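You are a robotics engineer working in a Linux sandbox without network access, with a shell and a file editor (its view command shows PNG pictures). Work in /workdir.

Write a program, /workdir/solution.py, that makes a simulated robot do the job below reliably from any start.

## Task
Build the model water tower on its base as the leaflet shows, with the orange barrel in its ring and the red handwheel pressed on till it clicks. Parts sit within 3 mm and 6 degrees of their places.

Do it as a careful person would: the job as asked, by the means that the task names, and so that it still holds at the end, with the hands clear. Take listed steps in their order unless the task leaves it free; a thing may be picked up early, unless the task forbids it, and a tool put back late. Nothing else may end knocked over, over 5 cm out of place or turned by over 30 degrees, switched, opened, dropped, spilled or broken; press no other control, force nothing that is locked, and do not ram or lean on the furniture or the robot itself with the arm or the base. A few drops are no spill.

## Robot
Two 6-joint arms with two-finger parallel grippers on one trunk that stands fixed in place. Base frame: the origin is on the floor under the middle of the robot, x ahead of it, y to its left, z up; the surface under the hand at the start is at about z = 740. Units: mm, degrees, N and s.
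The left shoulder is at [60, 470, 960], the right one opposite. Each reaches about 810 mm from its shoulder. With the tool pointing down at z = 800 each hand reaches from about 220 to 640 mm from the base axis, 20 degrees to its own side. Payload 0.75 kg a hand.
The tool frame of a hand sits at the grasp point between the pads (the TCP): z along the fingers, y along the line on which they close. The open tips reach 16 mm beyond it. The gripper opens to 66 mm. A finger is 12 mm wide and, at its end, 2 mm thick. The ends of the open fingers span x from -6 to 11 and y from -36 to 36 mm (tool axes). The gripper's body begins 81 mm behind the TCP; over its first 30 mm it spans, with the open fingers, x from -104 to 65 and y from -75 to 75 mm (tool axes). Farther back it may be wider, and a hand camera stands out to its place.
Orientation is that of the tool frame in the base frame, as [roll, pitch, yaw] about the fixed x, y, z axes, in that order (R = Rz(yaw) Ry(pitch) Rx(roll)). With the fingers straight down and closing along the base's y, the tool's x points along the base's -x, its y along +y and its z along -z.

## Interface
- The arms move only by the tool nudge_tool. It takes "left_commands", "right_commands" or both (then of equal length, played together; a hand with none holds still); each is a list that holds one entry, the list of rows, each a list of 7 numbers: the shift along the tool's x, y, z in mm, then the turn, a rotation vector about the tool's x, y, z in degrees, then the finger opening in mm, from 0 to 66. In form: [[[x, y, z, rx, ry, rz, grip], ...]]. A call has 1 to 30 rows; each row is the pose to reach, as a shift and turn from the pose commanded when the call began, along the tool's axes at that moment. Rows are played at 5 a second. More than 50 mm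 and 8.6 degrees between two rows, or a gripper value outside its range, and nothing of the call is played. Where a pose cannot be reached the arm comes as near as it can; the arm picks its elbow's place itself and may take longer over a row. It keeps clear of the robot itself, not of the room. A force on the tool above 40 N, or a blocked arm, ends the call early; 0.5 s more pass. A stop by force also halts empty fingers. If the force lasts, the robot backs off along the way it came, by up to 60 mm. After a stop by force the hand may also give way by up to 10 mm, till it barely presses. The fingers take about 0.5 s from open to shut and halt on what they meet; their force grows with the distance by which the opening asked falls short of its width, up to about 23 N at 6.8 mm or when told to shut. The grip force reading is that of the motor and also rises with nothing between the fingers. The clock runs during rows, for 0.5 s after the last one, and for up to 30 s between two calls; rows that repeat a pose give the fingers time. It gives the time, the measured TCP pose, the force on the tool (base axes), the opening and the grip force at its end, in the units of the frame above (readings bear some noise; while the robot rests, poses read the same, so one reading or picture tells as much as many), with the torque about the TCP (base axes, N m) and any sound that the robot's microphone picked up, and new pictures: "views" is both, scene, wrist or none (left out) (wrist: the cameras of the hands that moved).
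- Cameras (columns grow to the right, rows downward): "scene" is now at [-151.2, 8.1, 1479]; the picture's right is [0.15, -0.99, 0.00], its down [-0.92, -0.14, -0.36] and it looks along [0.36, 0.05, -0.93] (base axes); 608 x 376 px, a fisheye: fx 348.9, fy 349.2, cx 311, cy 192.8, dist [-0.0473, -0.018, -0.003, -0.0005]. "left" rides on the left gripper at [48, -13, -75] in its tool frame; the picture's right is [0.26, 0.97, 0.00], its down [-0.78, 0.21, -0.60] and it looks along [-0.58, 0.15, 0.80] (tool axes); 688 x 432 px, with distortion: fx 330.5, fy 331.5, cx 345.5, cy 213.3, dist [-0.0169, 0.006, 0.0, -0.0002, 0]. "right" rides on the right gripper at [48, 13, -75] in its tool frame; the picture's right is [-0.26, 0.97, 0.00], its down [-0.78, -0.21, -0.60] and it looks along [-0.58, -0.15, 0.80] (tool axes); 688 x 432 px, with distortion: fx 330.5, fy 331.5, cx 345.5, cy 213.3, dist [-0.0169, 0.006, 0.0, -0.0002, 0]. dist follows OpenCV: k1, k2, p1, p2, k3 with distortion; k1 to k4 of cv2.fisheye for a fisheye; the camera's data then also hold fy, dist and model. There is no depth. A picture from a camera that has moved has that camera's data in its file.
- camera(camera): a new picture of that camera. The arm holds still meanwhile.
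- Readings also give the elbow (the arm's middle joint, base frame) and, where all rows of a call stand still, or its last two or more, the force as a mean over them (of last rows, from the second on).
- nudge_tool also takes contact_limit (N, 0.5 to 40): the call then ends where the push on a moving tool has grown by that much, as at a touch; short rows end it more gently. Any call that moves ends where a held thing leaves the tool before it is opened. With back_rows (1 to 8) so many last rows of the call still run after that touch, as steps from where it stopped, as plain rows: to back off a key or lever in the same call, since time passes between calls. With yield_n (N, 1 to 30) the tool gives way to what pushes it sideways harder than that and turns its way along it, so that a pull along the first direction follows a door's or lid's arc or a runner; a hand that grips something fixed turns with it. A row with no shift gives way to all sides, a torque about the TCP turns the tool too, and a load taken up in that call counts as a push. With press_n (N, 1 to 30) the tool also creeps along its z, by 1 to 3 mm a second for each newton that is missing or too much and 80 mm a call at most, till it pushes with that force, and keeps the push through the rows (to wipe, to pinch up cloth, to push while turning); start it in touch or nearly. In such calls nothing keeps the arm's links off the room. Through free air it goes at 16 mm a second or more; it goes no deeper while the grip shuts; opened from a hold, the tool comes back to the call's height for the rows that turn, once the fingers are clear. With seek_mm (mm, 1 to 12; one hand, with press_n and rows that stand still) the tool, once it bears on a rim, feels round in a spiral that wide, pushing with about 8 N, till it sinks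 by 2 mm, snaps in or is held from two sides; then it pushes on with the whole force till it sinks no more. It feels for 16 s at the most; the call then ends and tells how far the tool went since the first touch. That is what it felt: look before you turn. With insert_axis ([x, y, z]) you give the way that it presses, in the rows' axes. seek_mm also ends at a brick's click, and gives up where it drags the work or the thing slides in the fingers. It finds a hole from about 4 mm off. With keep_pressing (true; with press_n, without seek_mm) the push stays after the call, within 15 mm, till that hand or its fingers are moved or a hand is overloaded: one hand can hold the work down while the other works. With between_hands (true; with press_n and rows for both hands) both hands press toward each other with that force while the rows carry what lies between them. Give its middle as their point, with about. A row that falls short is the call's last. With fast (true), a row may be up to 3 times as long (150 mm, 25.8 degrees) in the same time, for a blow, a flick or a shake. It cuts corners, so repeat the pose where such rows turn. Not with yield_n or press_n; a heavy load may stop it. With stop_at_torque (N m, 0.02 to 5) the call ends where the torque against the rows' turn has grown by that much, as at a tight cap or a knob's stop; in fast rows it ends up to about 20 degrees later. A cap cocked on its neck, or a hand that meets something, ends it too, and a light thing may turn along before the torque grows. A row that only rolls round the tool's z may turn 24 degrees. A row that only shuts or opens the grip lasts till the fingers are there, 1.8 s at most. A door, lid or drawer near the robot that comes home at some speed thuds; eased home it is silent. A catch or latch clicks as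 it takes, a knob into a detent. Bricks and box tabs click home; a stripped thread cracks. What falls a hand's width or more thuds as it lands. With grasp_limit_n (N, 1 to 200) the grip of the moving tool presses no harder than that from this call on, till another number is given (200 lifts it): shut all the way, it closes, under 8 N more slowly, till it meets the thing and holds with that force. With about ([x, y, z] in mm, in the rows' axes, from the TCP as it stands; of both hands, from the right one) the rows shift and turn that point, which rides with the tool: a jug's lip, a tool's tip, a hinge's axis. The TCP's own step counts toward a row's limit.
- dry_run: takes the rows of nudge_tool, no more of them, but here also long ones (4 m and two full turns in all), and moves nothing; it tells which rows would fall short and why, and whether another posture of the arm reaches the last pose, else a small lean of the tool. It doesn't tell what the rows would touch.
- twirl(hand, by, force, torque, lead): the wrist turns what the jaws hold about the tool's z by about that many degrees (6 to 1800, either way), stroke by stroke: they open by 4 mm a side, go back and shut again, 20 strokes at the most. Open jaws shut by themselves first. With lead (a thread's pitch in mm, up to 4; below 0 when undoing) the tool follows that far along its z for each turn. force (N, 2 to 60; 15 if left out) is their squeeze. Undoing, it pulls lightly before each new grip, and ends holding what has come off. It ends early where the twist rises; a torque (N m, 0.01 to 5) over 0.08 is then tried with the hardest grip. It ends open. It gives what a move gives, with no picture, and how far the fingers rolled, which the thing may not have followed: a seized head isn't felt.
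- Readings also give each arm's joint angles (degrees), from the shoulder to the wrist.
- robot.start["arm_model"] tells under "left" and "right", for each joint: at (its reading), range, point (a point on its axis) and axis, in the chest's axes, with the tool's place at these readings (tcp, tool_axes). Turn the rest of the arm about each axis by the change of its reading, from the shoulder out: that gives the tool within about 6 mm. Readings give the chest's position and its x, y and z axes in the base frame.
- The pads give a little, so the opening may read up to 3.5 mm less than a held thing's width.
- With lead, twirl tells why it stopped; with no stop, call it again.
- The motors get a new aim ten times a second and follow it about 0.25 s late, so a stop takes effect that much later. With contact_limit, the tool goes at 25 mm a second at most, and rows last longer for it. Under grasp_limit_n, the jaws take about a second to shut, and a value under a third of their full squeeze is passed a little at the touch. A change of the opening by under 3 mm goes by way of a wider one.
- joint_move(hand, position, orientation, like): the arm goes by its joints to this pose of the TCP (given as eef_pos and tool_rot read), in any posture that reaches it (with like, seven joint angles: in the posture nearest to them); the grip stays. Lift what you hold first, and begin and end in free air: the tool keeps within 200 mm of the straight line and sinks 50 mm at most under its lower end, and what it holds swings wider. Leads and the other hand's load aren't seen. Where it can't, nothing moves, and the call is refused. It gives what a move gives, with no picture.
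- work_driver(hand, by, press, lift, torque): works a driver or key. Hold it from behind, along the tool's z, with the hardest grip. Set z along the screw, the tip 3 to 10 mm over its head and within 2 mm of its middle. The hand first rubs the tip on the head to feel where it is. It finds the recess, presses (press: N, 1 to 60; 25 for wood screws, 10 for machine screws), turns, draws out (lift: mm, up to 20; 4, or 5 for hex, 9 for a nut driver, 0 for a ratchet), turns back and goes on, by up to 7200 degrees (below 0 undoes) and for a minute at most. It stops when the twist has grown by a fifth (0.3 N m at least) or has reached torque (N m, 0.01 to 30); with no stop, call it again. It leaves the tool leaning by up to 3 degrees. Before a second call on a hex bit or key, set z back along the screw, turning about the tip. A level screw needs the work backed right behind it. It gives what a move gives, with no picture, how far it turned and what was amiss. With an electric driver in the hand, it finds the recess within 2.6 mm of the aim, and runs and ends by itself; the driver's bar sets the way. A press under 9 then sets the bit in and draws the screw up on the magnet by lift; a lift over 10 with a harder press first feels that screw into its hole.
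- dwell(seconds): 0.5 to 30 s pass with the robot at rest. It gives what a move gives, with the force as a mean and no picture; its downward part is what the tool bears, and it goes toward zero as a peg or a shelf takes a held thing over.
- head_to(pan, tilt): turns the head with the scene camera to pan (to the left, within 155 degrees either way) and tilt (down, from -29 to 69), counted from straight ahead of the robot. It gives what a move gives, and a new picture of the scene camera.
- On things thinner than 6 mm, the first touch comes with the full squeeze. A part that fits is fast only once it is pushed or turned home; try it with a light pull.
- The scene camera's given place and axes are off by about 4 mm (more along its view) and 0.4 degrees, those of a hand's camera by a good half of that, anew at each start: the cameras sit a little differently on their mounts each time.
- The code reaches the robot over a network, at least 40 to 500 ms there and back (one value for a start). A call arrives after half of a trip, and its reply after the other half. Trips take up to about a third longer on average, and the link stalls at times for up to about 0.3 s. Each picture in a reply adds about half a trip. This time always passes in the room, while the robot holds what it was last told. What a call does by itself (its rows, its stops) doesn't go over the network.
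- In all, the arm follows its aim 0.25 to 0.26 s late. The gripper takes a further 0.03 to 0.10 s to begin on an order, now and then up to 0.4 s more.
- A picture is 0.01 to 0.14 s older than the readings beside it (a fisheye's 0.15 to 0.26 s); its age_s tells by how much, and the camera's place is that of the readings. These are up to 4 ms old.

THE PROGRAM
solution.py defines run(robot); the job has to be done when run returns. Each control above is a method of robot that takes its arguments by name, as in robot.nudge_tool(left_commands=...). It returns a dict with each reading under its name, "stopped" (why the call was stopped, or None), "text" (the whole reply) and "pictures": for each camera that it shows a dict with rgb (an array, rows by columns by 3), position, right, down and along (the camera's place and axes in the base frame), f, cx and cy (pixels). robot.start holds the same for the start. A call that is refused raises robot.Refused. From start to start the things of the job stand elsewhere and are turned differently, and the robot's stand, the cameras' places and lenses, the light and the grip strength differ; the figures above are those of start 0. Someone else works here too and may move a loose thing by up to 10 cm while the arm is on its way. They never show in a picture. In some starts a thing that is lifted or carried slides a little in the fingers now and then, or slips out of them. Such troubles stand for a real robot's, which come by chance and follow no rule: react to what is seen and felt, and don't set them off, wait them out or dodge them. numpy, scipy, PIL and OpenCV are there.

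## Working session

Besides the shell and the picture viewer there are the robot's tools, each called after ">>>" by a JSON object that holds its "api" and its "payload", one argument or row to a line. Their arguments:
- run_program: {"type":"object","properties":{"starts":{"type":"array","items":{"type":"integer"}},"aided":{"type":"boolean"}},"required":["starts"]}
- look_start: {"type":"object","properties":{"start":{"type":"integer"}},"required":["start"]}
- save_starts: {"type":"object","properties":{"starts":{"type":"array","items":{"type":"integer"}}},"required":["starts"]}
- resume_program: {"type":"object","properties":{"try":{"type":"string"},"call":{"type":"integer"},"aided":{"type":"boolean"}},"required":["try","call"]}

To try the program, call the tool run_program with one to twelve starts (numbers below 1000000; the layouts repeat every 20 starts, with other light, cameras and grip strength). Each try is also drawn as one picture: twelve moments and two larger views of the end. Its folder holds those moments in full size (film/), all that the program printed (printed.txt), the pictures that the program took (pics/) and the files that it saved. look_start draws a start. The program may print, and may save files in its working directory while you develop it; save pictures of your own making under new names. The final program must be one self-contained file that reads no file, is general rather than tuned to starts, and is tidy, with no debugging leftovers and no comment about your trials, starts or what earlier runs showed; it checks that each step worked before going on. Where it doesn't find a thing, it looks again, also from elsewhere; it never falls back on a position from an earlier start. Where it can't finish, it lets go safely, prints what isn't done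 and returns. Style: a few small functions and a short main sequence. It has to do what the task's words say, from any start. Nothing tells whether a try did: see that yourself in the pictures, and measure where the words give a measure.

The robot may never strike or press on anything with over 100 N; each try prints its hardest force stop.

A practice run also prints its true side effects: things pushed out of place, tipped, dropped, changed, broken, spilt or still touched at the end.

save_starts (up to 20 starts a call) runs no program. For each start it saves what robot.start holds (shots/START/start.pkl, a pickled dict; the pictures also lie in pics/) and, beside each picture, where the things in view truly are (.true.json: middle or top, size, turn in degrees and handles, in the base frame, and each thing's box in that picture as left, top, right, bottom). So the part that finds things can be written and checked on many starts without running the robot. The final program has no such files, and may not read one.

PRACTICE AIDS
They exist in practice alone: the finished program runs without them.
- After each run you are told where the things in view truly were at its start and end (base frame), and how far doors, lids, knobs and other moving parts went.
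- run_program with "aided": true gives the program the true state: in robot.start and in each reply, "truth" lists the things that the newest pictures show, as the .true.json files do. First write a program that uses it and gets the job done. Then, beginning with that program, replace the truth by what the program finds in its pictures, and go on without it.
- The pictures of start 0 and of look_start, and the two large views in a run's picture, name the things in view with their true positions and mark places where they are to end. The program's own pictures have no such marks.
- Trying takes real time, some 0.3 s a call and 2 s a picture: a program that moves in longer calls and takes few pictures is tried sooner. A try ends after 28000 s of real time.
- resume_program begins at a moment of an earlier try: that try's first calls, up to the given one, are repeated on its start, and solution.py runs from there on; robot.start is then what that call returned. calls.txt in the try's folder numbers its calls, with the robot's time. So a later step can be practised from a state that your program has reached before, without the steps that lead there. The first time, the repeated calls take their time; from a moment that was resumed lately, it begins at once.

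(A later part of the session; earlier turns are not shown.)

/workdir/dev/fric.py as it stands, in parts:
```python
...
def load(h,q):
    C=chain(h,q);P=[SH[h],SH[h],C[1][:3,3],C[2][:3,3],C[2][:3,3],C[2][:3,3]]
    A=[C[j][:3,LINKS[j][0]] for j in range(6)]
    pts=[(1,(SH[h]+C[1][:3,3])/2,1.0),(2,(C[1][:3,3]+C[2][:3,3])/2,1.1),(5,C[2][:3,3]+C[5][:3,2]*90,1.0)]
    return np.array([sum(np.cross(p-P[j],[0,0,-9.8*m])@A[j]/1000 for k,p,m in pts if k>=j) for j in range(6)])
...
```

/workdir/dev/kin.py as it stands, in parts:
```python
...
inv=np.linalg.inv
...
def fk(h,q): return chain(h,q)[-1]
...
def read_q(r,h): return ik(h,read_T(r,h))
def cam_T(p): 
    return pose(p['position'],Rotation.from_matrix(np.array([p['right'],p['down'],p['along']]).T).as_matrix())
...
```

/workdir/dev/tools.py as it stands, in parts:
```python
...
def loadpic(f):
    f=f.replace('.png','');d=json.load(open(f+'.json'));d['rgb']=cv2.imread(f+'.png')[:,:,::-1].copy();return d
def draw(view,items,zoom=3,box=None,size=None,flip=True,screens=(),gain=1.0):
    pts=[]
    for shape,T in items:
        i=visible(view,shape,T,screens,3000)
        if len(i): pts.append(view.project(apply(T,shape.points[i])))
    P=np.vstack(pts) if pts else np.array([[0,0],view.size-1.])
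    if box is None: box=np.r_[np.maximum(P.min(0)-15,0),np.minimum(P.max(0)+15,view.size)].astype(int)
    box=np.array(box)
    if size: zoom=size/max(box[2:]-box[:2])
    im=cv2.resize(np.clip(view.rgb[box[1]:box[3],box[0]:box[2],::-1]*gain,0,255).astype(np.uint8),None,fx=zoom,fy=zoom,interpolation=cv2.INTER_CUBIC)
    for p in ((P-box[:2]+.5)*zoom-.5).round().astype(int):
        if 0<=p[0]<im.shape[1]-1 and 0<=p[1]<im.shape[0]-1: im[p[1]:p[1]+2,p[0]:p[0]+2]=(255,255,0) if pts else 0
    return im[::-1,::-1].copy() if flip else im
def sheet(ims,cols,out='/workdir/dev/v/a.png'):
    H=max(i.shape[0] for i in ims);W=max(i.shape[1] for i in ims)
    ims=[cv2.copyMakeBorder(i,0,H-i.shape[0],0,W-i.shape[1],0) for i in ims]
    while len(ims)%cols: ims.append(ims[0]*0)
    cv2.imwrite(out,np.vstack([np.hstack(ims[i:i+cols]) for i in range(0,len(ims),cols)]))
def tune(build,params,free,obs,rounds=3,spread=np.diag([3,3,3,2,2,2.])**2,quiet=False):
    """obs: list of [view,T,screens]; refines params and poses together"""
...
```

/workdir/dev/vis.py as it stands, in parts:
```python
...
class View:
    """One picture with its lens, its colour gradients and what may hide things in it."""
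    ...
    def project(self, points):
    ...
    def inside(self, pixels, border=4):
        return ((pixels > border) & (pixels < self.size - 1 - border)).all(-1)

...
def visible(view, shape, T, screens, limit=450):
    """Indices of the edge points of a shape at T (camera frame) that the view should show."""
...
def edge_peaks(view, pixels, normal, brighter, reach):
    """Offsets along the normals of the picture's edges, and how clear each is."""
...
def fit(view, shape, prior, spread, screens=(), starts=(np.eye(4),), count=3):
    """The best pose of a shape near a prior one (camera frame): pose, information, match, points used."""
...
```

```bash
cd /workdir/dev; cp geom.py geom_old.py; cat > geom.py <<'E'
import cv2
import numpy as np
from numpy.linalg import inv, norm
from scipy.spatial import ConvexHull
from scipy.spatial.transform import Rotation


# ---------------------------------------------------------------- poses (4 x 4; mm, degrees)

def pose(shift=(0, 0, 0), spin=(0, 0, 0)):
    T = np.eye(4)
    if np.any(spin):
        T[:3, :3] = cv2.Rodrigues(np.radians(np.array(spin, float)))[0]
    T[:3, 3] = shift
    return T


def moved(step):
    return pose(step[:3], step[3:])


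def twist(T):
    return np.concatenate([T[..., :3, 3], Rotation.from_matrix(T[..., :3, :3]).as_rotvec(degrees=True)], -1)


def turn(axis, angle):
    """Turns about x, y or z (axis 0, 1, 2); the angle may be an array."""
    c, s = np.cos(np.radians(angle)), np.sin(np.radians(angle))
    i, j = (axis + 1) % 3, (axis + 2) % 3
    T = np.zeros(np.shape(angle) + (4, 4))
    T[..., 3, 3] = T[..., axis, axis] = 1
    T[..., i, i] = T[..., j, j] = c
    T[..., j, i], T[..., i, j] = s, -s
    return T


def shifted(T, shift):
    T = np.array(T)
    T[..., :3, 3] += shift
    return T


def raised(T, height):
    return shifted(T, [0, 0, height])


def every(*groups):
    """All products of one pose from each group."""
    T = np.eye(4)[None]
    for group in groups:
        T = (T[:, None] @ np.reshape(group, (1, -1, 4, 4))).reshape(-1, 4, 4)
    return T


def spins(count):
    return turn(2, np.arange(count) * 360 / count)


def apply(T, points):
    return np.asarray(points, float) @ np.swapaxes(T[..., :3, :3], -1, -2) + T[..., None, :3, 3]


def unit(v):
    return v / (norm(v, axis=-1, keepdims=True) + 1e-12)


def heading(T):
    return np.degrees(np.arctan2(T[..., 1, 0] - T[..., 0, 1], T[..., 0, 0] + T[..., 1, 1]))


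def tilt(T):
    return np.degrees(np.arccos(np.clip(T[..., 2, 2], -1, 1)))


def thinned(items, limit):
    return items[np.linspace(0, len(items) - 1, min(len(items), limit)).round().astype(int)]


# ---------------------------------------------------------------- solids

RIDGE, GROOVE, SMOOTH, MOUTH = range(4)


class Hull:
    def __init__(self, points):
        hull = ConvexHull(points)
        self.corners = hull.points[hull.vertices]
        self.planes = np.unique(hull.equations.round(3), axis=0)
        self.middle = (self.corners.min(0) + self.corners.max(0)) / 2
        self.radius = norm(self.corners - self.middle, axis=1).max()

    def gap(self, points):
        """Roughly how far the points lie outside."""
        return (points @ self.planes[:, :3].T + self.planes[:, 3]).max(-1)

    def hides(self, eye, points, margin):
        ray = points - eye
        along = unit(ray) @ (self.middle - eye)
        near = norm(self.middle - eye) ** 2 - along ** 2 < (self.radius + margin) ** 2
        if near.any():
            rate = ray[near] @ self.planes[:, :3].T
            with np.errstate(divide='ignore', invalid='ignore'):
                cut = (margin - self.planes[:, 3] - self.planes[:, :3] @ eye) / rate
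            enter = np.where(rate < 0, cut, 0).max(1, initial=0)
            leave = np.where(rate >= 0, cut, 1).min(1, initial=1)
            near[near] = enter < leave
        return near


class Solid:
    """A body through a stack of rings of corners. Its edges count with the given weight in a picture."""

    def __init__(self, paint, rings, at=(0, 0, 0), spin=(0, 0, 0), weight=1.0):
        self.paint, self.weight = paint, weight
        count = rings.shape[1]
        following = np.roll(rings, -1, 1)
        faces = unit(np.cross((following - rings)[:-1], np.diff(rings, axis=0)))
        faces = np.concatenate([np.tile([0, 0, -1], (1, count, 1)), faces, np.tile([0, 0, 1], (1, count, 1))])
        out, up = faces[:, 0] @ unit(np.cross(following[0, 0] - rings[0, 0], [0, 0, 1])), faces[:, 0, 2]
        edges = []
        for i, ring in enumerate(rings):
            inner = min(out[i], out[i + 1]) < -0.1
            convex = out[i] * up[i + 1] > up[i] * out[i + 1]
            if convex or not inner:
                faint = 0.3 < abs(up[i + 1]) < 0.95 if inner else faces[i, 0] @ faces[i + 1, 0] > 0.9
                kind = SMOOTH if faint else MOUTH if inner else RIDGE if convex else GROOVE
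                edges.append((ring, following[i], faces[i], faces[i + 1], np.full(count, kind)))
            if out[i] > 0.1:
                edges.append((rings[i - 1], ring, np.roll(faces[i], 1, 0), faces[i],
                              np.full(count, RIDGE if count == 4 else SMOOTH)))
        T = pose(at, spin)
        start, end, one, other, self.kind = map(np.concatenate, zip(*edges))
        self.start, self.end = apply(T, start), apply(T, end)
        self.normals = np.stack([one, other], 1) @ T[:3, :3].T
        self.hull = Hull(apply(T, rings.reshape(-1, 3)))


def lathed(paint, profile, *place, sides=24, **options):
    """A round solid from a profile of (radius, z) points, up the outside and down into any hole."""
    circle = spins(sides)[:, :2, 0] * (1 + 2.4 / sides ** 2)
    return Solid(paint, np.array([np.c_[r * circle, np.full(sides, z)] for r, z in profile]), *place, **options)


def squared(paint, profile, *place, longer=(0, 0), **options):
    """Like lathed, but square, or longer by so much on each side."""
    square = np.array([[1, 1], [-1, 1], [-1, -1], [1, -1]])
    return Solid(paint, np.array([np.c_[square * np.add(r, longer), np.full(4, z)] for r, z in profile]),
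                 *place, **options)


def tapered(paint, *sections, **options):
    """A solid through rectangles (z, x from, x to, y from, y to)."""
    return Solid(paint, np.array([[(x1, y1, z), (x0, y1, z), (x0, y0, z), (x1, y0, z)]
                                  for z, x0, x1, y0, y1 in sections], float), **options)


def brick(paint, x, y, z, **options):
    return tapered(paint, *[(level, *sorted(x), *sorted(y)) for level in sorted(z)], **options)


class Shape:
    """A rigid thing: its solids, and points along their edges."""

    def __init__(self, solids, spacing=2.0):
        self.solids = solids
        self.hulls = [s.hull for s in solids]
        self.corners = np.vstack([h.corners for h in self.hulls])
        start, end, normals, kind = (np.concatenate([getattr(s, key) for s in solids])
                                     for key in ('start', 'end', 'normals', 'kind'))
        owner = np.concatenate([np.full(len(s.kind), i) for i, s in enumerate(solids)])
        length, weight = norm(end - start, axis=1), np.array([s.weight for s in solids])[owner]
        count = np.ceil(length / spacing).astype(int) * (weight > 0)
        self.edge = edge = np.repeat(np.arange(len(count)), count)
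        self.share = share = np.concatenate([(np.arange(n) + 0.5) / max(n, 1) for n in count])[:, None]
        self.points = start[edge] * (1 - share) + end[edge] * share
        self.along, self.normals, self.kind, self.owner = unit(end - start)[edge], normals[edge], kind[edge], owner[edge]
        self.weight = weight[edge] * np.minimum(1, 1.3 * length[edge] / count[edge] / spacing)
E
cat > models.py <<'E'
from tools import *
import inspect
defaults=lambda f:{k:v.default for k,v in inspect.signature(f).parameters.items()}
def cup(z0,z1,outer,mouth,hole,sink): return [(outer,z0),(outer,z1),(mouth,z1),(hole,z1-sink),(hole,z0)]
def base(p=36,z0=15,zs=30.9,so=10.4,sm=6.8,sh=5.2,sk=1.6,zo=28.9,oo=10.6,om=6.8,oh=5.2,ok=1.6,ly=-58.5,zl=24.9,la=9,lo=6.1,lm=3.8,lh=2.4,lk=1.4,rx=-74,ry=-35,zr=20.5,ro=14.7,rm=11.6,vx=73.8,vy=-30,vw=10.9,zv=30.2,sr=2.7,zp=39,pr=2.9,pz=18.5,px=62):
    S=[squared('stone',cup(z0,zs,so,sm,sh,sk),(x,y,0)) for x in(-p,p) for y in(-p,p)]
    S+=[lathed('stone',cup(z0,zo,oo,om,oh,ok)),squared('stone',cup(z0,zl,lo,lm,lh,lk),(0,ly,0),longer=(la,0)),
        lathed('stone',[(ro,z0),(ro,zr),(rm,zr),(rm,z0)],(rx,ry,0)),
        squared('green',[(vw,z0),(vw,zv)],(vx,vy,0)),lathed('steel',[(sr,zv),(sr,zp)],(vx,vy,0),sides=12),
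        lathed('blue',[(pr,10),(pr,px)],(0,0,pz),(0,90,0),sides=12)]
    return Shape(S)
def leg(a=5,c=8,c0=43,c1=45,zs=104,r=3,zt=110.5,rt=1.2,top=114,fa=4.9,fz=1.5):
    return Shape([squared('rust',[(fa,0),(a,fz),(a,c0)]),squared('rust',[(c,c0),(c,c1)]),squared('rust',[(a,c1),(a,zs)]),lathed('rust',[(r,zs),(r,zt),(rt,top)],sides=12)])
def pipe(r=5,top=137,c=1,cz=1):
    return Shape([lathed('blue',[(r-c,0),(r,cz),(r,top-cz),(r-c,top)],sides=16)])
def ladder(w=9.5,a=1.5,b=2,top=135,r0=10,dr=7.8,rr=1,c=1.5):
    return Shape([squared('yellow',[(.6,0),(a,c),(a,top-c),(.6,top)],(x,0,0),longer=(0,b-a)) for x in(-w,w)]+[lathed('yellow',[(rr,a-w),(rr,w-a)],(0,0,r0+dr*i),(0,90,0),sides=8,weight=.5) for i in range(16)])
def frame(p=36,o=8,i=6,H=18,t=2.5,u=3,v=3):
    S=[squared('steel',[(o,0),(o,H),(i,H),(i,0)],(x,y,0)) for x in(-p,p) for y in(-p,p)]
    for k in range(4):
        S+=[brick('steel',(o-p,p-o),(p-t,p+t),z,spin=(0,0,90*k)) for z in((0,v),(H-u,H))]
    return Shape(S)
def platform(w=52,zd=7,p=36,hr=3.3,br=23,zb=16,bc=1,bm=7.3,bh=5.5,bk=2,ly=-58.5,lx=15,lw=6.5,lt=2.5,l0=3,l1=7,zr=22,rt=1,ri=1,gx=16):
    S=[brick('deck',(-w,w),(-w,w),(0,zd)),lathed('steel',[(br,zd),(br,zb-bc),(br-bc,zb),(bm,zb),(bh,zb-bk),(bh,zd)]),
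       squared('steel',[(lw,l0),(lw,l1),(lw-lt,l1),(lw-lt,l0)],(0,ly,0),longer=(lx-lw,0))]
    S+=[lathed('hole',[(hr,zd-1),(hr,zd+.1)],(x,y,0),sides=12) for x in(-p,p) for y in(-p,p)]
    e=w-ri
    S+=[brick('steel',(-e,e),(e-rt,e+rt),(zr-2*rt,zr),spin=(0,0,k),weight=.5) for k in(0,90,-90)]+[brick('steel',(s*gx,s*e),(-e-rt,-e+rt),(zr-2*rt,zr),weight=.5) for s in(1,-1)]
    return Shape(S)
def section(r=28,h=35,br=23.5,top=43,c=1,s=1):
    return Shape([lathed('green',[(r,0),(r,h-s),(r-s,h)],sides=32),lathed('steel',[(br,h),(br,top-c),(br-c,top)],sides=32)])
def roof(r=30,h=10,kr=6,kz=26,top=41,c=2):
    return Shape([lathed('red',[(r,0),(r,h),(kr,kz)],sides=32),lathed('red',[(kr,kz),(kr,top-c),(kr-c,top)],sides=16)])
def wheel(r=14,i=11,z0=4,top=12,hr=6.3,hh=3.2,ht=11.9):
    return Shape([lathed('red',[(r,z0),(r,top),(i,top),(i,z0)]),lathed('red',[(hr,0),(hr,ht),(hh,ht),(hh,0)],sides=16)])
def barrel(r=11,top=32,c=1):
    return Shape([lathed('orange',[(r-c,0),(r,c),(r,top-c),(r-c,top)])])
def rack(lx=75,p=53.3,z0=8,z1=24,o=9,m=7,py=60,po=10,pm=7.5,pz=24,ay=-40,ao=6.5,am=4.5,al=10,az=24,w=110,ax=0.1,px=0.1):
    S=[squared('wood',[(o,z0),(o,z1),(m,z1),(m,z0)],(lx,p*k,0)) for k in(-1.5,-.5,.5,1.5)]
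    S+=[lathed('wood',[(po,z0),(po,pz),(pm,pz),(pm,z0)],(px,py,0)),squared('wood',[(ao,z0),(ao,az),(am,az),(am,z0)],(ax,ay,0),longer=(0,al)),brick('wood',(-w,w),(-w,w),(0,z0),weight=.3)]
    return Shape(S)
def fingers(zt=16,a0=-4,a1=6,yt=33,tt=2,zk=-41,b0=-13,b1=22,yk=33,tk=12):
    return Shape([tapered('dark',(zk,b0,b1,*sorted((s*yk,s*(yk+tk)))),(zt,a0,a1,*sorted((s*yt,s*(yt+tt))))) for s in(1,-1)],1.0)
E
cat > /tmp/f.py <<'E'
import sys;sys.path.insert(0,'/workdir/dev')
from models import *
MT={'left':pose([47.8,-12.65,-74.5],[-31.15,-23.97,72.4]),'right':pose([47.8,12.65,-74.5],[-25.7,-33.35,100.76])}
P=defaults(fingers);obs=[]
for s in range(20):
    for h in MT: obs.append([View(loadpic(f'shots/{s}/pics/000_{h}')),inv(MT[h]),(),h])
sp=np.diag([2.5,2.5,2.5,.3,.3,.3])**2
sheet([draw(o[0],[(fingers(**P),o[1])],box=(0,0,688,432),zoom=1,flip=False,gain=2) for o in obs[:4]],2)
E
cd /workdir; python /tmp/f.py
```

```text
(no output)
```

View /workdir/dev/v/a.png

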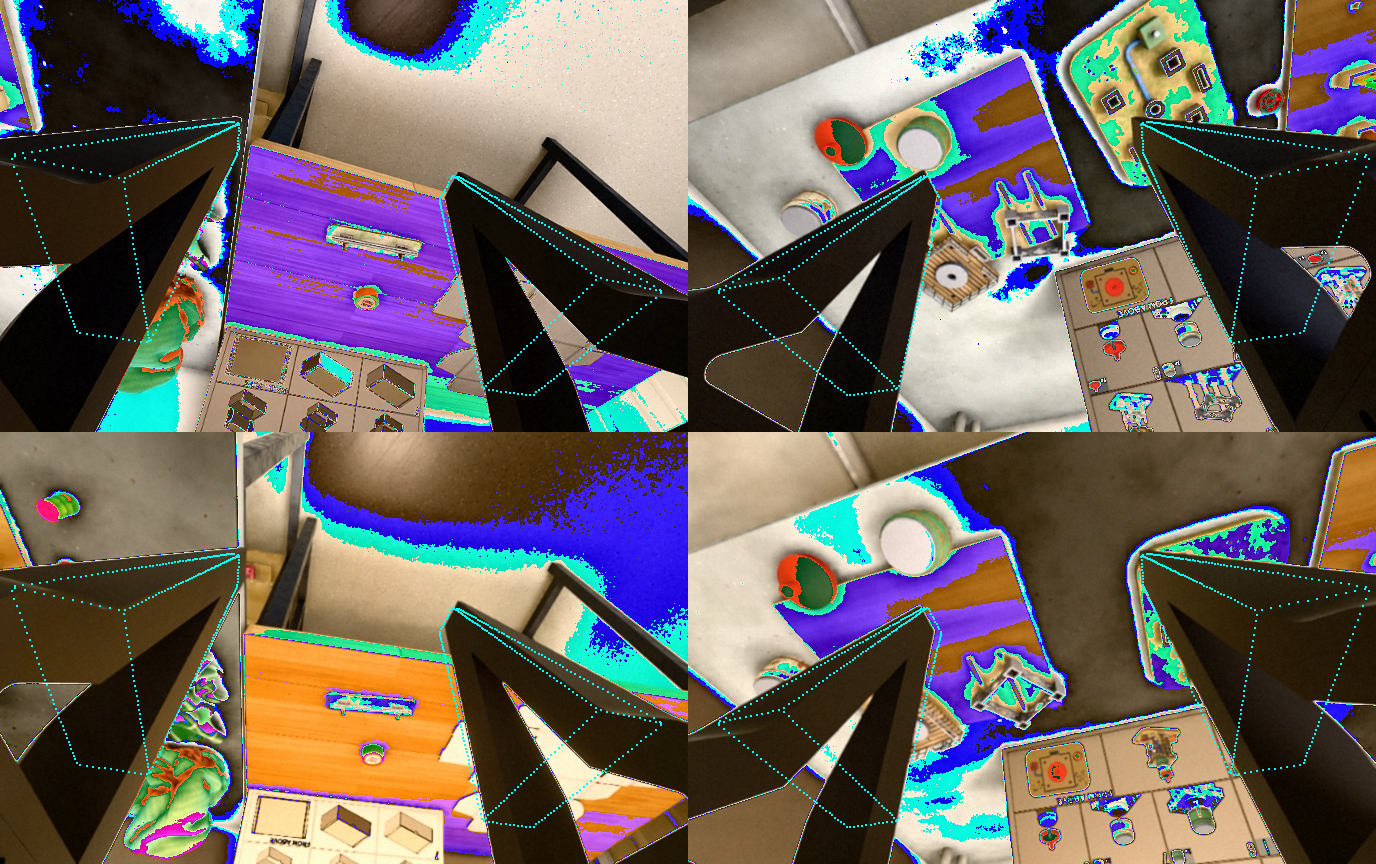

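```bash
cd /workdir; sed -i 's/::-1\]\*gain,0,255)/::-1]*float(gain),0,255)/' dev/tools.py; cat > /tmp/f.py <<'E'
import sys;sys.path.insert(0,'/workdir/dev')
from models import *
MT={'left':pose([47.8,-12.65,-74.5],[-31.15,-23.97,72.4]),'right':pose([47.8,12.65,-74.5],[-25.7,-33.35,100.76])}
P=defaults(fingers);P.update(tk=15,a1=7,tt=2);obs=[]
for s in range(20):
    for h in MT: obs.append([View(loadpic(f'shots/{s}/pics/000_{h}')),inv(MT[h]),(),h])
sp=np.diag([2,2,2,.25,.25,.25])**2
def build(**P):
    S=fingers(**P);keep=abs(S.points[:,2]-P['zk'])>.01
    S.weight=S.weight*keep
    return S
for rd in range(5):
    S=build(**P);E=[];ms=[]
    for o in obs:
        o[1],I,m,n=fit(o[0],S,inv(MT[o[3]]),sp);E.append(twist(inv(inv(MT[o[3]]))@o[1]));ms.append(m)
    E=np.array(E);print('match',np.min(ms).round(2),np.mean(ms).round(2),'L',E[::2].mean(0),'R',E[1::2].mean(0),'sd',E.std(0))
    d=E.mean(0)
    for k in('a0','a1','b0','b1'):P[k]+=d[0]
    for k in('zt','zk'):P[k]+=d[2]
    for o in obs:o[1]=o[1]@pose([-d[0],0,-d[2]])
    P=tune(build,P,['zt','a0','a1','yt','tt','b0','b1','yk','tk'],obs,4,sp/100)
print(P,np.sqrt(np.diag(inv(I+inv(sp)))))
sheet([draw(o[0],[(fingers(**P),o[1])],box=(0,0,688,432),zoom=1,flip=False,gain=1.6) for o in obs[2:4]],2)
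E
time python /tmp/f.py
```

```text
match 0.34 0.54 L [ 1.86 -0.91 -0.21 -1.19  0.24 -0.42] R [ 1.75  0.67 -0.42  1.12  0.23  0.24] sd [1.47 1.7  2.02 1.23 0.27 0.41]
match 0.647 40 {'zt': 15.24, 'a0': -0.54, 'a1': 8.85, 'yt': 32.1, 'tt': 2.28, 'b0': -12.06, 'b1': 23.29, 'yk': 33.2, 'tk': 15.44}
match 0.39 0.64 L [ 0.38 -0.87 -0.19 -1.08  0.2  -0.43] R [ 0.56  0.98 -1.09  1.18  0.14  0.3 ] sd [1.61 1.57 2.18 1.15 0.24 0.39]
match 0.693 40 {'zt': 13.2, 'a0': 0.63, 'a1': 9.86, 'yt': 31.58, 'tt': 2.44, 'b0': -12.02, 'b1': 23.34, 'yk': 33.39, 'tk': 16.14}
match 0.5 0.67 L [ 0.18 -1.07  0.07 -0.93  0.11 -0.31] R [ 0.16  1.05 -0.47  1.01  0.06  0.27] sd [1.65 1.68 2.06 0.98 0.2  0.33]
match 0.729 40 {'zt': 11.67, 'a0': 1.4, 'a1': 10.65, 'yt': 31.14, 'tt': 2.03, 'b0': -12.14, 'b1': 23.02, 'yk': 33.49, 'tk': 17.2}
match 0.47 0.69 L [ 0.23 -1.09 -0.09 -0.81  0.08 -0.25] R [ 0.07  1.13 -0.24  0.86 -0.02  0.24] sd [1.54 1.69 1.93 0.85 0.19 0.31]
match 0.734 40 {'zt': 10.48, 'a0': 1.96, 'a1': 11.22, 'yt': 30.81, 'tt': 1.66, 'b0': -12.24, 'b1': 22.88, 'yk': 33.57, 'tk': 17.81}
match 0.58 0.72 L [ 0.11 -1.33  0.25 -0.67  0.06 -0.29] R [ 0.    1.19 -0.01  0.76 -0.05  0.22] sd [1.58 1.85 1.95 0.73 0.17 0.29]
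match 0.749 40 {'zt': 9.83, 'a0': 2.33, 'a1': 11.55, 'yt': 30.56, 'tt': 1.49, 'b0': -12.38, 'b1': 22.76, 'yk': 33.66, 'tk': 18.07}
{'zt': np.float64(9.82793362972255), 'a0': np.float64(2.3347400832010887), 'a1': np.float64(11.554461013449535), 'yt': np.float64(30.55742403029599), 'tt': np.float64(1.4919409728512145), 'zk': np.float64(-42.2000085960628), 'b0': np.float64(-12.38413804275299), 'b1': np.float64(22.760428229789305), 'yk': np.float64(33.65631594710452), 'tk': np.float64(18.073627152768434)} [0.05 0.03 0.12 0.09 0.08 0.07]
real	0m21.720s
user	0m19.032s
sys	0m1.958s
```

View /workdir/dev/v/a.png

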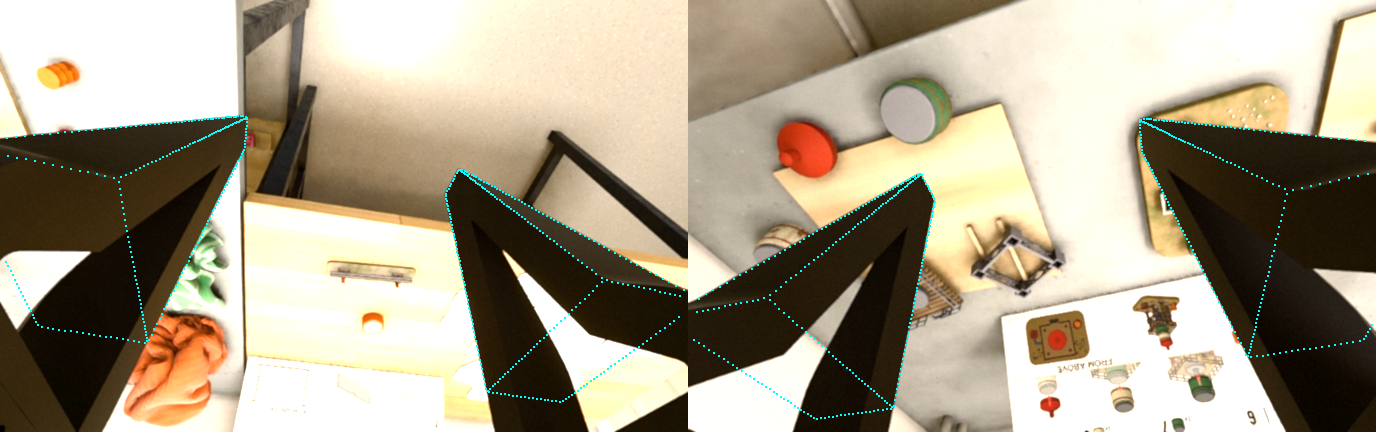

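```bash
cd /workdir; cat > /tmp/g.py <<'E'
import sys;sys.path.insert(0,'/workdir/dev')
from tools import *
from fric import load
from scipy.optimize import least_squares
meta=pickle.load(open('dev/meta7s.pkl','rb'))
MT={'left':pose([47.8,-12.65,-74.5],[-31.15,-23.97,72.4]),'right':pose([47.8,12.65,-74.5],[-25.7,-33.35,100.76])}
out={}
for f in sorted({m['f'] for m in meta}):
    M=[m for m in meta if m['f']==f]
    for m in M:
        m['q']=kin.read_q(m['r'],m['h']);m['G']=load(m['h'],m['q']);m['T']=m['T'].copy();m['T'][:3,3]*=72/70
    A={h:[np.array([m[k] for m in M if m['h']==h]) for k in('q','G','T')] for h in MT}
    def res(x,raw=False):
        B=M[0]['B']@pose(x[:3],[0,0,x[3]]);o=[]
        for h,a in zip(MT,x[4:].reshape(2,3,6)):
            q,G,T=A[h];C=kin.fk(h,q+a[0]+a[2]*G*[0,.1,.2,1,1,0])@pose(a[1,:3])@MT[h]@pose(spin=a[1,3:])
            o.append(twist(inv(T)@inv(C)@B))
        o=np.vstack(o)
        if raw: return o
        return np.r_[(o/[.3,.3,.3,.1,.1,.1]).ravel(),x[:4]/[10,10,10,1],(x[4:].reshape(2,3,6)/np.array([[3]*6,[3,3,3,.3,.3,.3],[1]*6])).ravel()]
    s=least_squares(res,np.zeros(40),loss='soft_l1',f_scale=2,max_nfev=20);a=s.x[4:].reshape(2,3,6)
    print(f[9:16],'res',res(s.x,1).std(0),s.x[:4]);print(np.c_[a[:,0],a[:,1],a[:,2,1:5]])
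    for h,b in zip(MT,a): out[f,h]=pose(b[1,:3])@MT[h]@pose(spin=b[1,3:])
pickle.dump(out,open('dev/mounts7.pkl','wb'))
E
time python /tmp/g.py
```

```text
start0/ res [0.24 0.25 0.33 0.11 0.13 0.05] [-1.63 -1.32 -0.38 -0.07]
[[ 0.38 -1.42  0.94 -1.45 -1.3  -1.28  0.57 -0.94 -0.13  0.04  0.19  0.13  0.54  0.31  0.16 -0.35]
 [-1.63 -0.83 -0.5   4.61  0.65  2.59  2.01  1.67 -3.54 -0.03  0.08  0.08  0.16  0.88 -0.09 -0.06]]
start1/ res [0.21 0.21 0.22 0.1  0.08 0.06] [-0.77 -3.51 -1.8  -0.62]
[[ 0.08 -0.59 -0.82 -1.66 -0.71  5.52  0.34 -1.68 -1.53  0.1   0.13  0.16  0.14  0.99  0.56 -0.16]
 [-0.03 -0.14 -1.   -0.76  0.6   2.3   0.68  0.83  2.23 -0.17  0.07  0.07 -0.03  1.23  0.14 -0.15]]
start12 res [0.23 0.23 0.25 0.12 0.12 0.04] [-0.65 -1.89 -2.81 -0.41]
[[-1.57  0.54 -0.52  3.55 -0.94  2.75  1.11 -1.13 -0.15  0.03  0.04  0.07 -0.08  0.17  0.06  0.01]
 [ 0.8  -0.17 -0.33 -1.75 -0.91 -1.15 -2.17  0.03  0.32 -0.21  0.23  0.15 -0.09  0.64  0.3  -0.07]]
start13 res [0.22 0.25 0.27 0.11 0.1  0.04] [-7.73  2.53 -3.18  0.13]
[[ 0.56  0.18  0.31 -2.25 -2.62 -0.38 -2.71 -1.19  0.69 -0.03  0.03  0.04 -0.1  -0.41 -0.18 -0.13]
 [-0.08  0.32  0.25 -1.56 -1.01  1.79 -1.97  1.26  2.84  0.14 -0.02 -0.01 -0.06 -0.36 -0.04 -0.16]]
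start15 res [0.31 0.29 0.31 0.1  0.09 0.05] [-0.47 -5.3  -1.16 -0.73]
[[-1.27 -0.16 -0.28  3.03  0.64 -3.18 -1.6   2.77 -0.43  0.14  0.13  0.04  0.04  0.47  0.11 -0.08]
 [-0.47 -0.22  0.06  1.67  2.48 -0.83 -0.98  0.28 -1.92  0.04  0.24  0.15 -0.03 -0.44  0.26 -0.38]]
start6/ res [0.51 0.3  0.26 0.27 0.28 0.08] [-0.7  -1.54 -0.51  0.56]
[[ 0.62  0.79 -0.53  0.57  3.24  2.86 -0.02  2.36 -0.34  0.22  0.1   0.96 -0.34 -0.44 -0.4   0.41]
 [ 1.29  0.26 -0.24 -2.97 -0.08 -2.75 -0.48 -1.72  0.14 -0.04  0.69 -0.84  0.02 -0.02 -0.19 -0.1 ]]
real	0m2.918s
user	0m5.053s
sys	0m0.105s
```

```bash
cd /workdir; cat > /tmp/f.py <<'E'
import sys;sys.path.insert(0,'/workdir/dev')
from models import *
Ms=pickle.load(open('dev/mounts7.pkl','rb'))
P={'zt': 9.83, 'a0': 2.33, 'a1': 11.55, 'yt': 30.56, 'tt': 1.49,'zk':-42.2, 'b0': -12.38, 'b1': 22.76, 'yk': 33.66, 'tk': 18.07}
def build(**P):
    S=fingers(**P);keep=abs(S.points[:,2]-P['zk'])>.01
    S.weight=S.weight*keep
    return S
obs=[]
for (f,h),M in Ms.items():
    fs=sorted(glob.glob(f[:-7]+f'pics/*_{h}.png'));p=loadpic(fs[0]);p['rgb']=np.mean([cv2.imread(g)[:,:,::-1] for g in fs],0).astype(np.uint8)
    obs.append([View(p),inv(M),(),M,h,f])
# pixel measurements of lines: fit each finger separately and freely, then report tip corners and line ends
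rows=[]
for o in obs:
    px=[]
    for k in(0,1):
        S=build(**P);S.weight=S.weight*(S.owner==k)
        T,I,m,n=fit(o[0],S,o[1],np.diag([2,2,2,2,2,2])**2);s=1-2*k
        px.append(o[0].project(apply(T,[[P['a1'],s*P['yt'],P['zt']],[P['a0'],s*P['yt'],P['zt']]])))
    p=o[0];K=np.array([[p.focal[0],0,p.centre[0]],[0,p.focal[1],p.centre[1]],[0,0,1]])
    out=[]
    for c in(0,1):
        d=[o[3][:3,:3]@[*cv2.undistortPoints(np.float32([[px[k][c]]]),K,np.array(p.dist))[0,0],1] for k in(0,1)];d=[v/v[2] for v in d];e=o[3][:3,3]
        z=66/(d[0][1]-d[1][1]);out+=[e[2]+z,e[0]+z*d[0][0],e[0]+z*d[1][0],e[1]+z*(d[0][1]+d[1][1])/2]
    rows.append(out);print(o[5][9:16],o[4][0],np.array(out))
print(np.mean(rows[::2],0),np.mean(rows[1::2],0),np.std(rows,0))
E
time python /tmp/f.py
```

```text
start0/ l [14.91  8.76  8.78  0.21 14.84 -1.2  -1.04  0.33]
start0/ r [15.83  8.54  8.21 -0.02 15.78 -1.27 -1.67 -0.09]
start1/ l [16.18  8.2   8.25  0.24 16.13 -1.71 -1.57  0.34]
start1/ r [16.15  8.4   8.23  0.1  16.11 -1.46 -1.68  0.02]
start12 l [15.94  8.37  8.36 -0.21 15.88 -1.6  -1.48 -0.08]
start12 r [16.11  8.3   8.37  0.17 16.05 -1.54 -1.51  0.05]
start13 l [15.3   8.24  8.29 -0.08 15.21 -1.7  -1.53  0.03]
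start13 r [16.59  8.31  8.   -0.14 16.52 -1.53 -1.93 -0.21]
start15 l [16.17  8.37  8.21  0.01 16.11 -1.62 -1.68  0.15]
start15 r [16.    8.31  8.25  0.16 15.94 -1.55 -1.66  0.06]
start6/ l [16.72  5.97  7.23 -1.33 16.77 -4.01 -2.7  -1.38]
start6/ r [14.38  9.32  7.92  0.15 14.32 -0.48 -2.    0.24]
[15.87  7.99  8.18 -0.19 15.82 -1.97 -1.67 -0.1 ] [15.84  8.53  8.16  0.07 15.79 -1.3  -1.74  0.01] [0.65 0.75 0.35 0.41 0.67 0.78 0.38 0.43]
real	0m7.592s
user	0m6.787s
sys	0m0.650s
```

```bash
cd /workdir; cat > /tmp/f2.py <<'E'
exec(open('/tmp/f.py').read().split('# pixel')[0])
obs=obs[:10]
P.update(zt=16,a0=-1.55,a1=8.3,yt=33,yk=33,zk=-42,tt=1.7)
sp=np.diag([.3,.3,.5,.1,.1,.1])**2
for rd in range(5):
    S=build(**P);E=[]
    for o in obs: o[1]=fit(o[0],S,inv(o[3]),sp)[0];E.append(twist(o[3]@o[1]))
    P=tune(build,P,['tt','b0','b1','yk','tk'],obs,4,sp/1000)
print(np.mean(E,0),np.std(E,0))
MT={'left':pose([47.8,-12.65,-74.5],[-31.15,-23.97,72.4]),'right':pose([47.8,12.65,-74.5],[-25.7,-33.35,100.76])}
sp=np.diag([2,2,2,.2,.2,.2])**2;S=build(**P);E=[];ms=[]
for s in range(20):
    for h in MT:
        v=View(loadpic(f'shots/{s}/pics/000_{h}'));T,I,m,n=fit(v,S,inv(MT[h]),sp,starts=[pose([0,0,z]) for z in(-3,0,3)]);E.append(twist(MT[h]@T));ms.append(m)
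E=np.array(E);print(np.array(ms),'L',E[::2].mean(0),'R',E[1::2].mean(0),'sd',E.std(0))
for (f,h),M in Ms.items():
    s=int(f.split('start')[1].split('/')[0]);print(s,h,twist(M@inv(MT[h])@moved(E[2*s+(h=='right')])))
E
time python /tmp/f2.py
```

```text
match 0.687 10 {'tt': 1.45, 'b0': -13.0, 'b1': 22.3, 'yk': 33.28, 'tk': 18.98}
match 0.712 10 {'tt': 1.22, 'b0': -13.64, 'b1': 22.04, 'yk': 33.6, 'tk': 19.32}
match 0.722 10 {'tt': 1.09, 'b0': -14.31, 'b1': 21.81, 'yk': 33.99, 'tk': 19.53}
match 0.73 10 {'tt': 1.03, 'b0': -14.93, 'b1': 21.6, 'yk': 34.38, 'tk': 19.68}
match 0.737 10 {'tt': 1.04, 'b0': -15.69, 'b1': 21.39, 'yk': 34.89, 'tk': 19.75}
[ 0.15  0.12 -0.22  0.02  0.13 -0.04] [0.15 0.36 0.31 0.29 0.06 0.08]
[0.71 0.56 0.7  0.54 0.68 0.64 0.69 0.66 0.69 0.61 0.68 0.59 0.62 0.61 0.69 0.56 0.71 0.58 0.68 0.57 0.67 0.72 0.71 0.66 0.74 0.7  0.71 0.62 0.7  0.66 0.68 0.58 0.73 0.67 0.68 0.56 0.68 0.57 0.79
 0.6 ] L [ 0.6  -0.64  0.61 -0.63  0.07 -0.22] R [ 0.54  0.57  0.18  0.78 -0.02  0.2 ] sd [1.71 1.57 2.23 0.73 0.16 0.25]
0 left [ 0.57 -0.16 -1.08 -0.67  0.02 -0.27]
0 right [ 0.26  0.39 -0.35  0.53  0.02 -0.05]
1 left [ 0.13 -0.27 -0.25 -0.62  0.07 -0.29]
1 right [ 0.08  0.39  0.34  0.48  0.03 -0.  ]
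12 left [ 0.26 -0.7  -0.3  -0.73 -0.01 -0.37]
12 right [ 0.13  0.62 -0.21  0.84 -0.1   0.43]
13 left [ 0.01 -0.62 -0.8  -0.97  0.11 -0.43]
13 right [-0.07  0.5   0.39  1.1   0.05  0.26]
15 left [ 0.08 -0.26 -0.02 -0.55  0.19 -0.37]
15 right [ 0.1   0.48 -0.19  0.36  0.13  0.13]
6 left [-1.61 -1.98  0.43 -1.06  0.32  0.57]
6 right [ 0.47  0.77 -1.86  0.72 -0.06 -0.85]
real	0m18.782s
user	0m17.773s
sys	0m0.712s
```

```bash
cd /workdir; cat > /tmp/f3.py <<'E'
exec(open('/tmp/f.py').read().split('# pixel')[0])
obs=obs[:10]
from scipy.optimize import least_squares
P={'zt': 9.83, 'a0': 2.33, 'a1': 11.55, 'yt': 30.56, 'tt': 1.49,'zk':-42.2, 'b0': -12.38, 'b1': 22.76, 'yk': 33.66, 'tk': 18.07}
L={'in-':(('a0','yt',0),('b0','yk',0)),'in+':(('a1','yt',0),('b1','yk',0)),'out+':(('a1','yt','tt'),('b1','yk','tk'))}
data={k:[] for k in L}
for o in obs:
    v=o[0];K=np.array([[v.focal[0],0,v.centre[0]],[0,v.focal[1],v.centre[1]],[0,0,1]])
    for k in(0,1):
        S=build(**P);S.weight=S.weight*(S.owner==k);s=1-2*k
        T=fit(v,S,o[1],np.diag([2,2,2,2,2,2])**2)[0]
        for name,(a,b) in L.items():
            A=np.array([P[a[0]],s*(P[a[1]]+P.get(a[2],0)),P['zt']]);B=np.array([P[b[0]],s*(P[b[1]]+P.get(b[2],0)),P['zk']])
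            t=np.linspace(.08,.85,40)[:,None];px=v.project(apply(T,A+(B-A)*t));n=unit(px[-1]-px[0])[::-1]*[1,-1]
            ok=v.inside(px,8);px=px[ok];N=np.tile(n,(len(px),1))
            off,cl=edge_peaks(v,px,N,np.zeros(len(px)),3);i=cl.argmax(1);r=np.arange(len(px));good=cl[r,i]>.5
            if good.sum()<5: continue
            u=cv2.undistortPoints((px+N*off[r,i][:,None])[good].astype(np.float32)[None],K,np.array(v.dist))[:,0].reshape(-1,2)
            d=np.c_[u,np.ones(len(u))]@o[3][:3,:3].T*[1,s,1]
            data[name]+=[(o[3][:3,3]*[1,s,1],x) for x in d]
for name,D in data.items():
    e,d=map(np.array,zip(*D))
    def res(x):
        A=np.array([x[0],x[1],16]);B=np.array([x[2],x[3],-42]);return (unit(np.cross(d,B-A))*(e-A)).sum(1)
    s=least_squares(res,[0,33,0,35],loss='soft_l1',f_scale=.2);print(name,len(D),s.x,np.median(abs(s.fun)))
E
time python /tmp/f3.py
```

```text
in- 800 [ -1.38  32.89 -21.65  38.35] 0.09039337099935074
in+ 744 [ 8.62 32.63 18.87 40.  ] 0.09652095688056406
out+ 793 [ 8.03 35.52 20.17 59.07] 0.10797454348650959
real	0m6.251s
user	0m6.143s
sys	0m0.304s
```

```bash
cd /workdir
cat >> dev/models.py <<'E'
MT={'left':pose([47.8,-12.65,-74.5],[-31.15,-23.97,72.4]),'right':pose([47.8,12.65,-74.5],[-25.7,-33.35,100.76])}
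def finger_hulls(g=66):
    d=(g-66)/2
    return [tapered('dark',*[(z,a,b,*sorted((s*(c+d),s*(e+d)))) for z,a,b,c,e in sec]).hull for s in(1,-1) for sec in([(-42,-21.6,19.5,39,59),(16,-1.5,8.4,33,35.3)],[(-85,-30,30,40,62),(-50,-25,30,39,62),(-42,-21.6,21,39,59)])]
E
cat > /tmp/f.py <<'E'
import sys;sys.path.insert(0,'/workdir/dev')
from models import *
tr=json.load(open('shots/13/pics/000_scene.true.json'))['things']
def tp(n,i=0,dz=None):
    t=[t for t in tr if t['name']==n][i];return pose(t['centre'],[0,0,t['yaw']])@pose([0,0,-t['size'][2]/2])
W={'frame':[tp('grey brace frame')],'platform':[tp('tower platform')@pose([0,6,0])],'section':[tp('cream tank section'),tp('green tank section')],'roof':[tp('red tank roof')],
'leg':[tp('tower leg',i) for i in range(4)],'pipe':[tp('blue standpipe')],'ladder':[tp('yellow model ladder')],'wheel':[tp('red handwheel')],'rack':[pose([405,240,740])]}
PICS={'frame':[70,74,91,95,98,102],'platform':[77,81,84,95,105],'section':[70,74,88,91,95,102],'roof':[98,105],'leg':[109,112,116,119,122,133,136,139],'pipe':[109,112,119,139],'ladder':[109,116,122,136],'wheel':[126,129,133],'rack':[109,112,116,119,122,133,136,139]}
FH=finger_hulls();OBS={};ims=[]
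for n,Ts in W.items():
    S=globals()[n]();OBS[n]=[]
    for k in PICS[n]:
        h='right' if k<107 else 'left';p=loadpic(f'runs/005_start13/pics/{k:03d}_{h}');v=View(p);C=kin.cam_T(p);scr=[(FH,inv(MT[h]),2)]
        for T in Ts:
            T0=inv(C)@T
            if len(visible(v,S,T0,scr))<40: continue
            sp=np.diag([9,9,7,4,4,4 if n in('frame','platform','rack','leg','ladder') else .1])**2
            T1,I,m,c=fit(v,S,T0,sp,scr,[pose(C[:3,2]@T[:3,:3]*d) for d in(-8,0,8)],6)
            print(n,k,round(m,2),c,twist(inv(T0)@T1));OBS[n].append([v,T1,scr,k,m])
pickle.dump({n:[(o[3],o[1],o[4]) for o in O] for n,O in OBS.items()},open('dev/obs5.pkl','wb'))
for n,O in OBS.items():
    for o in sorted(O,key=lambda o:-o[4])[:2]: ims.append(draw(o[0],[(globals()[n](),o[1])],size=320,screens=o[2],gain=1.3))
sheet(ims,6)
E
time python /tmp/f.py
```

```text
frame 70 0.37 450 [ 1.87 -3.27  3.38  0.    1.18  1.18]
frame 74 0.4 450 [ 6.37 -2.09  1.03 -1.04 -0.68  0.24]
frame 91 0.42 260 [ 7.27  2.24 -2.1  -1.   -1.25 -0.77]
frame 95 0.46 450 [-0.5  -5.79  0.99 -0.52  0.92  0.32]
frame 98 0.42 450 [ 0.25 -3.65  0.38 -1.    1.06  0.31]
frame 102 0.46 405 [ 2.8   0.5  -2.2  -0.54 -1.35 -0.22]
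platform 77 0.37 450 [ 1.21 -2.03  3.27 -5.23 -0.72  1.08]
platform 81 0.27 450 [ 6.9  -1.06  0.83 -1.59  1.31 -1.95]
platform 84 0.33 450 [-0.04  1.04 -5.28 -0.16  2.25 -0.65]
platform 95 0.37 450 [-0.03  1.76 -7.24  0.02  2.11  1.25]
platform 105 0.37 450 [ -8.03  -7.9  -14.77  -2.2    7.28   1.48]
section 70 0.43 414 [-1.84  2.38  1.15 -3.23 -0.89  0.  ]
section 74 0.31 395 [-6.42 -1.57 -0.78 -1.87  0.43 -0.  ]
section 88 0.46 439 [-4.04 -0.11  4.36 -1.57 -1.04 -0.01]
section 91 0.41 380 [-7.48 -3.47  0.1   0.92  1.66 -0.  ]
section 95 0.48 439 [-0.56  4.74  1.02 -3.29 -3.37 -0.  ]
section 95 0.5 281 [-4.38 -6.13 10.32  1.75  3.   -0.  ]
section 102 0.44 234 [  9.9  -21.28 -12.18  -1.13  -0.13   0.  ]
section 102 0.44 439 [-1.   -4.71  6.3   0.52 -0.68  0.  ]
roof 98 0.48 233 [ 0.24 -2.68  1.85 -0.16 -1.65 -0.01]
roof 105 0.54 182 [-10.23  -0.87   1.93  -1.62  -3.48   0.02]
leg 109 0.47 264 [-15.35   2.54   6.13  -1.26   3.29   0.05]
leg 109 0.45 263 [-13.56  -5.66  14.12   0.1    4.58   2.22]
leg 109 0.5 261 [-12.83  -3.04   3.25   2.84   2.36  -5.53]
leg 112 0.48 269 [-11.78   9.2    8.61  -3.54   2.2    0.06]
leg 112 0.52 267 [-10.26   4.25  15.54   8.93   4.84   3.33]
leg 112 0.54 268 [-9.71 12.84  3.08  5.48  3.17 -3.7 ]
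leg 116 0.45 268 [-9.95  7.64 11.29 -2.54  2.29 -0.22]
leg 116 0.29 269 [ 8.71  5.55  2.1   6.58 -0.65 -1.08]
leg 116 0.53 268 [-8.87 10.81  7.45  7.48  2.84 -5.29]
leg 119 0.51 201 [-5.67  4.29  1.97 -4.4   2.35 -8.51]
leg 119 0.48 260 [-6.55  8.    0.77  2.08  3.48 -4.19]
leg 122 0.42 264 [-4.29 11.58 15.88  1.03  2.89 -0.42]
leg 122 0.32 204 [10.11 -1.92 -7.59 -0.16  3.4  -5.76]
leg 122 0.53 273 [-4.17  7.23 10.72  2.49  3.26 -5.36]
leg 133 0.31 144 [-3.09 -1.73 -1.68  0.2   3.33 -0.23]
leg 133 0.45 253 [-10.47  -1.12  25.72   8.14   4.38   7.53]
leg 136 0.42 32 [  5.39  21.27  -4.04   5.76  -3.81 -13.16]
leg 136 0.42 60 [ 6.12 16.45 -9.92 -1.74  3.88  9.01]
leg 136 0.65 41 [-12.6    4.16  21.91  -2.99  -0.13   0.39]
leg 136 0.46 263 [-15.69   6.44   3.4    1.42   4.61  -1.25]
leg 139 0.47 234 [-20.88   1.16   7.85  -1.43   2.03  -1.44]
leg 139 0.45 209 [-15.09  -4.74   9.33  -5.76  -1.59   0.62]
leg 139 0.29 250 [-14.13   1.25  -2.24   0.94   0.5   -2.25]
leg 139 0.47 242 [-16.55  -1.59  -0.66   0.82   2.31  -1.77]
pipe 109 0.63 159 [-14.87  -3.11   5.92  -4.16   1.08   0.  ]
pipe 112 0.32 172 [-5.12  3.22  3.44 -0.87  0.1   0.  ]
pipe 119 0.28 167 [-0.91 10.3   0.63 -2.26 -0.43  0.  ]
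pipe 139 0.62 176 [-12.78  -1.59  -1.17  -1.07  -2.82   0.  ]
ladder 109 0.49 450 [-13.39  -1.32  11.66   0.58   1.96  -9.28]
ladder 116 0.57 450 [-12.15   7.46   6.08   0.81   3.88   0.85]
ladder 122 0.3 450 [-6.59  5.68 -6.4   7.79  3.27 -3.1 ]
ladder 136 0.39 450 [ 0.05 -4.65  5.4  -3.82  1.11 -2.98]
wheel 126 0.68 172 [-12.81  -1.98  -0.59  -0.38   2.36   0.  ]
wheel 129 0.67 174 [-10.67   0.05  -1.16  -0.27   3.2    0.  ]
wheel 133 0.7 172 [-22.62   2.25  -3.57   2.87   4.08   0.01]
rack 109 0.29 450 [-4.72 12.6   8.72  3.17  5.56  0.61]
rack 112 0.27 450 [ 1.92 13.    2.96  1.81  0.51 -1.  ]
rack 116 0.29 450 [ 4.77 12.66  4.28  2.93 -0.52 -0.66]
rack 119 0.26 450 [-0.2   9.14  0.51  1.94  2.53  0.29]
rack 122 0.27 450 [ 8.93  6.85  4.45  0.53 -0.01  0.01]
rack 133 0.25 450 [ 6.84 15.08  4.59 -2.17  2.69 -0.58]
rack 136 0.21 450 [ 3.6  13.44  3.79 -1.53  0.46  0.6 ]
rack 139 0.22 450 [-4.44 15.64  7.67  3.21 -0.71  0.91]
real	0m16.485s
user	0m15.912s
sys	0m1.102s
```

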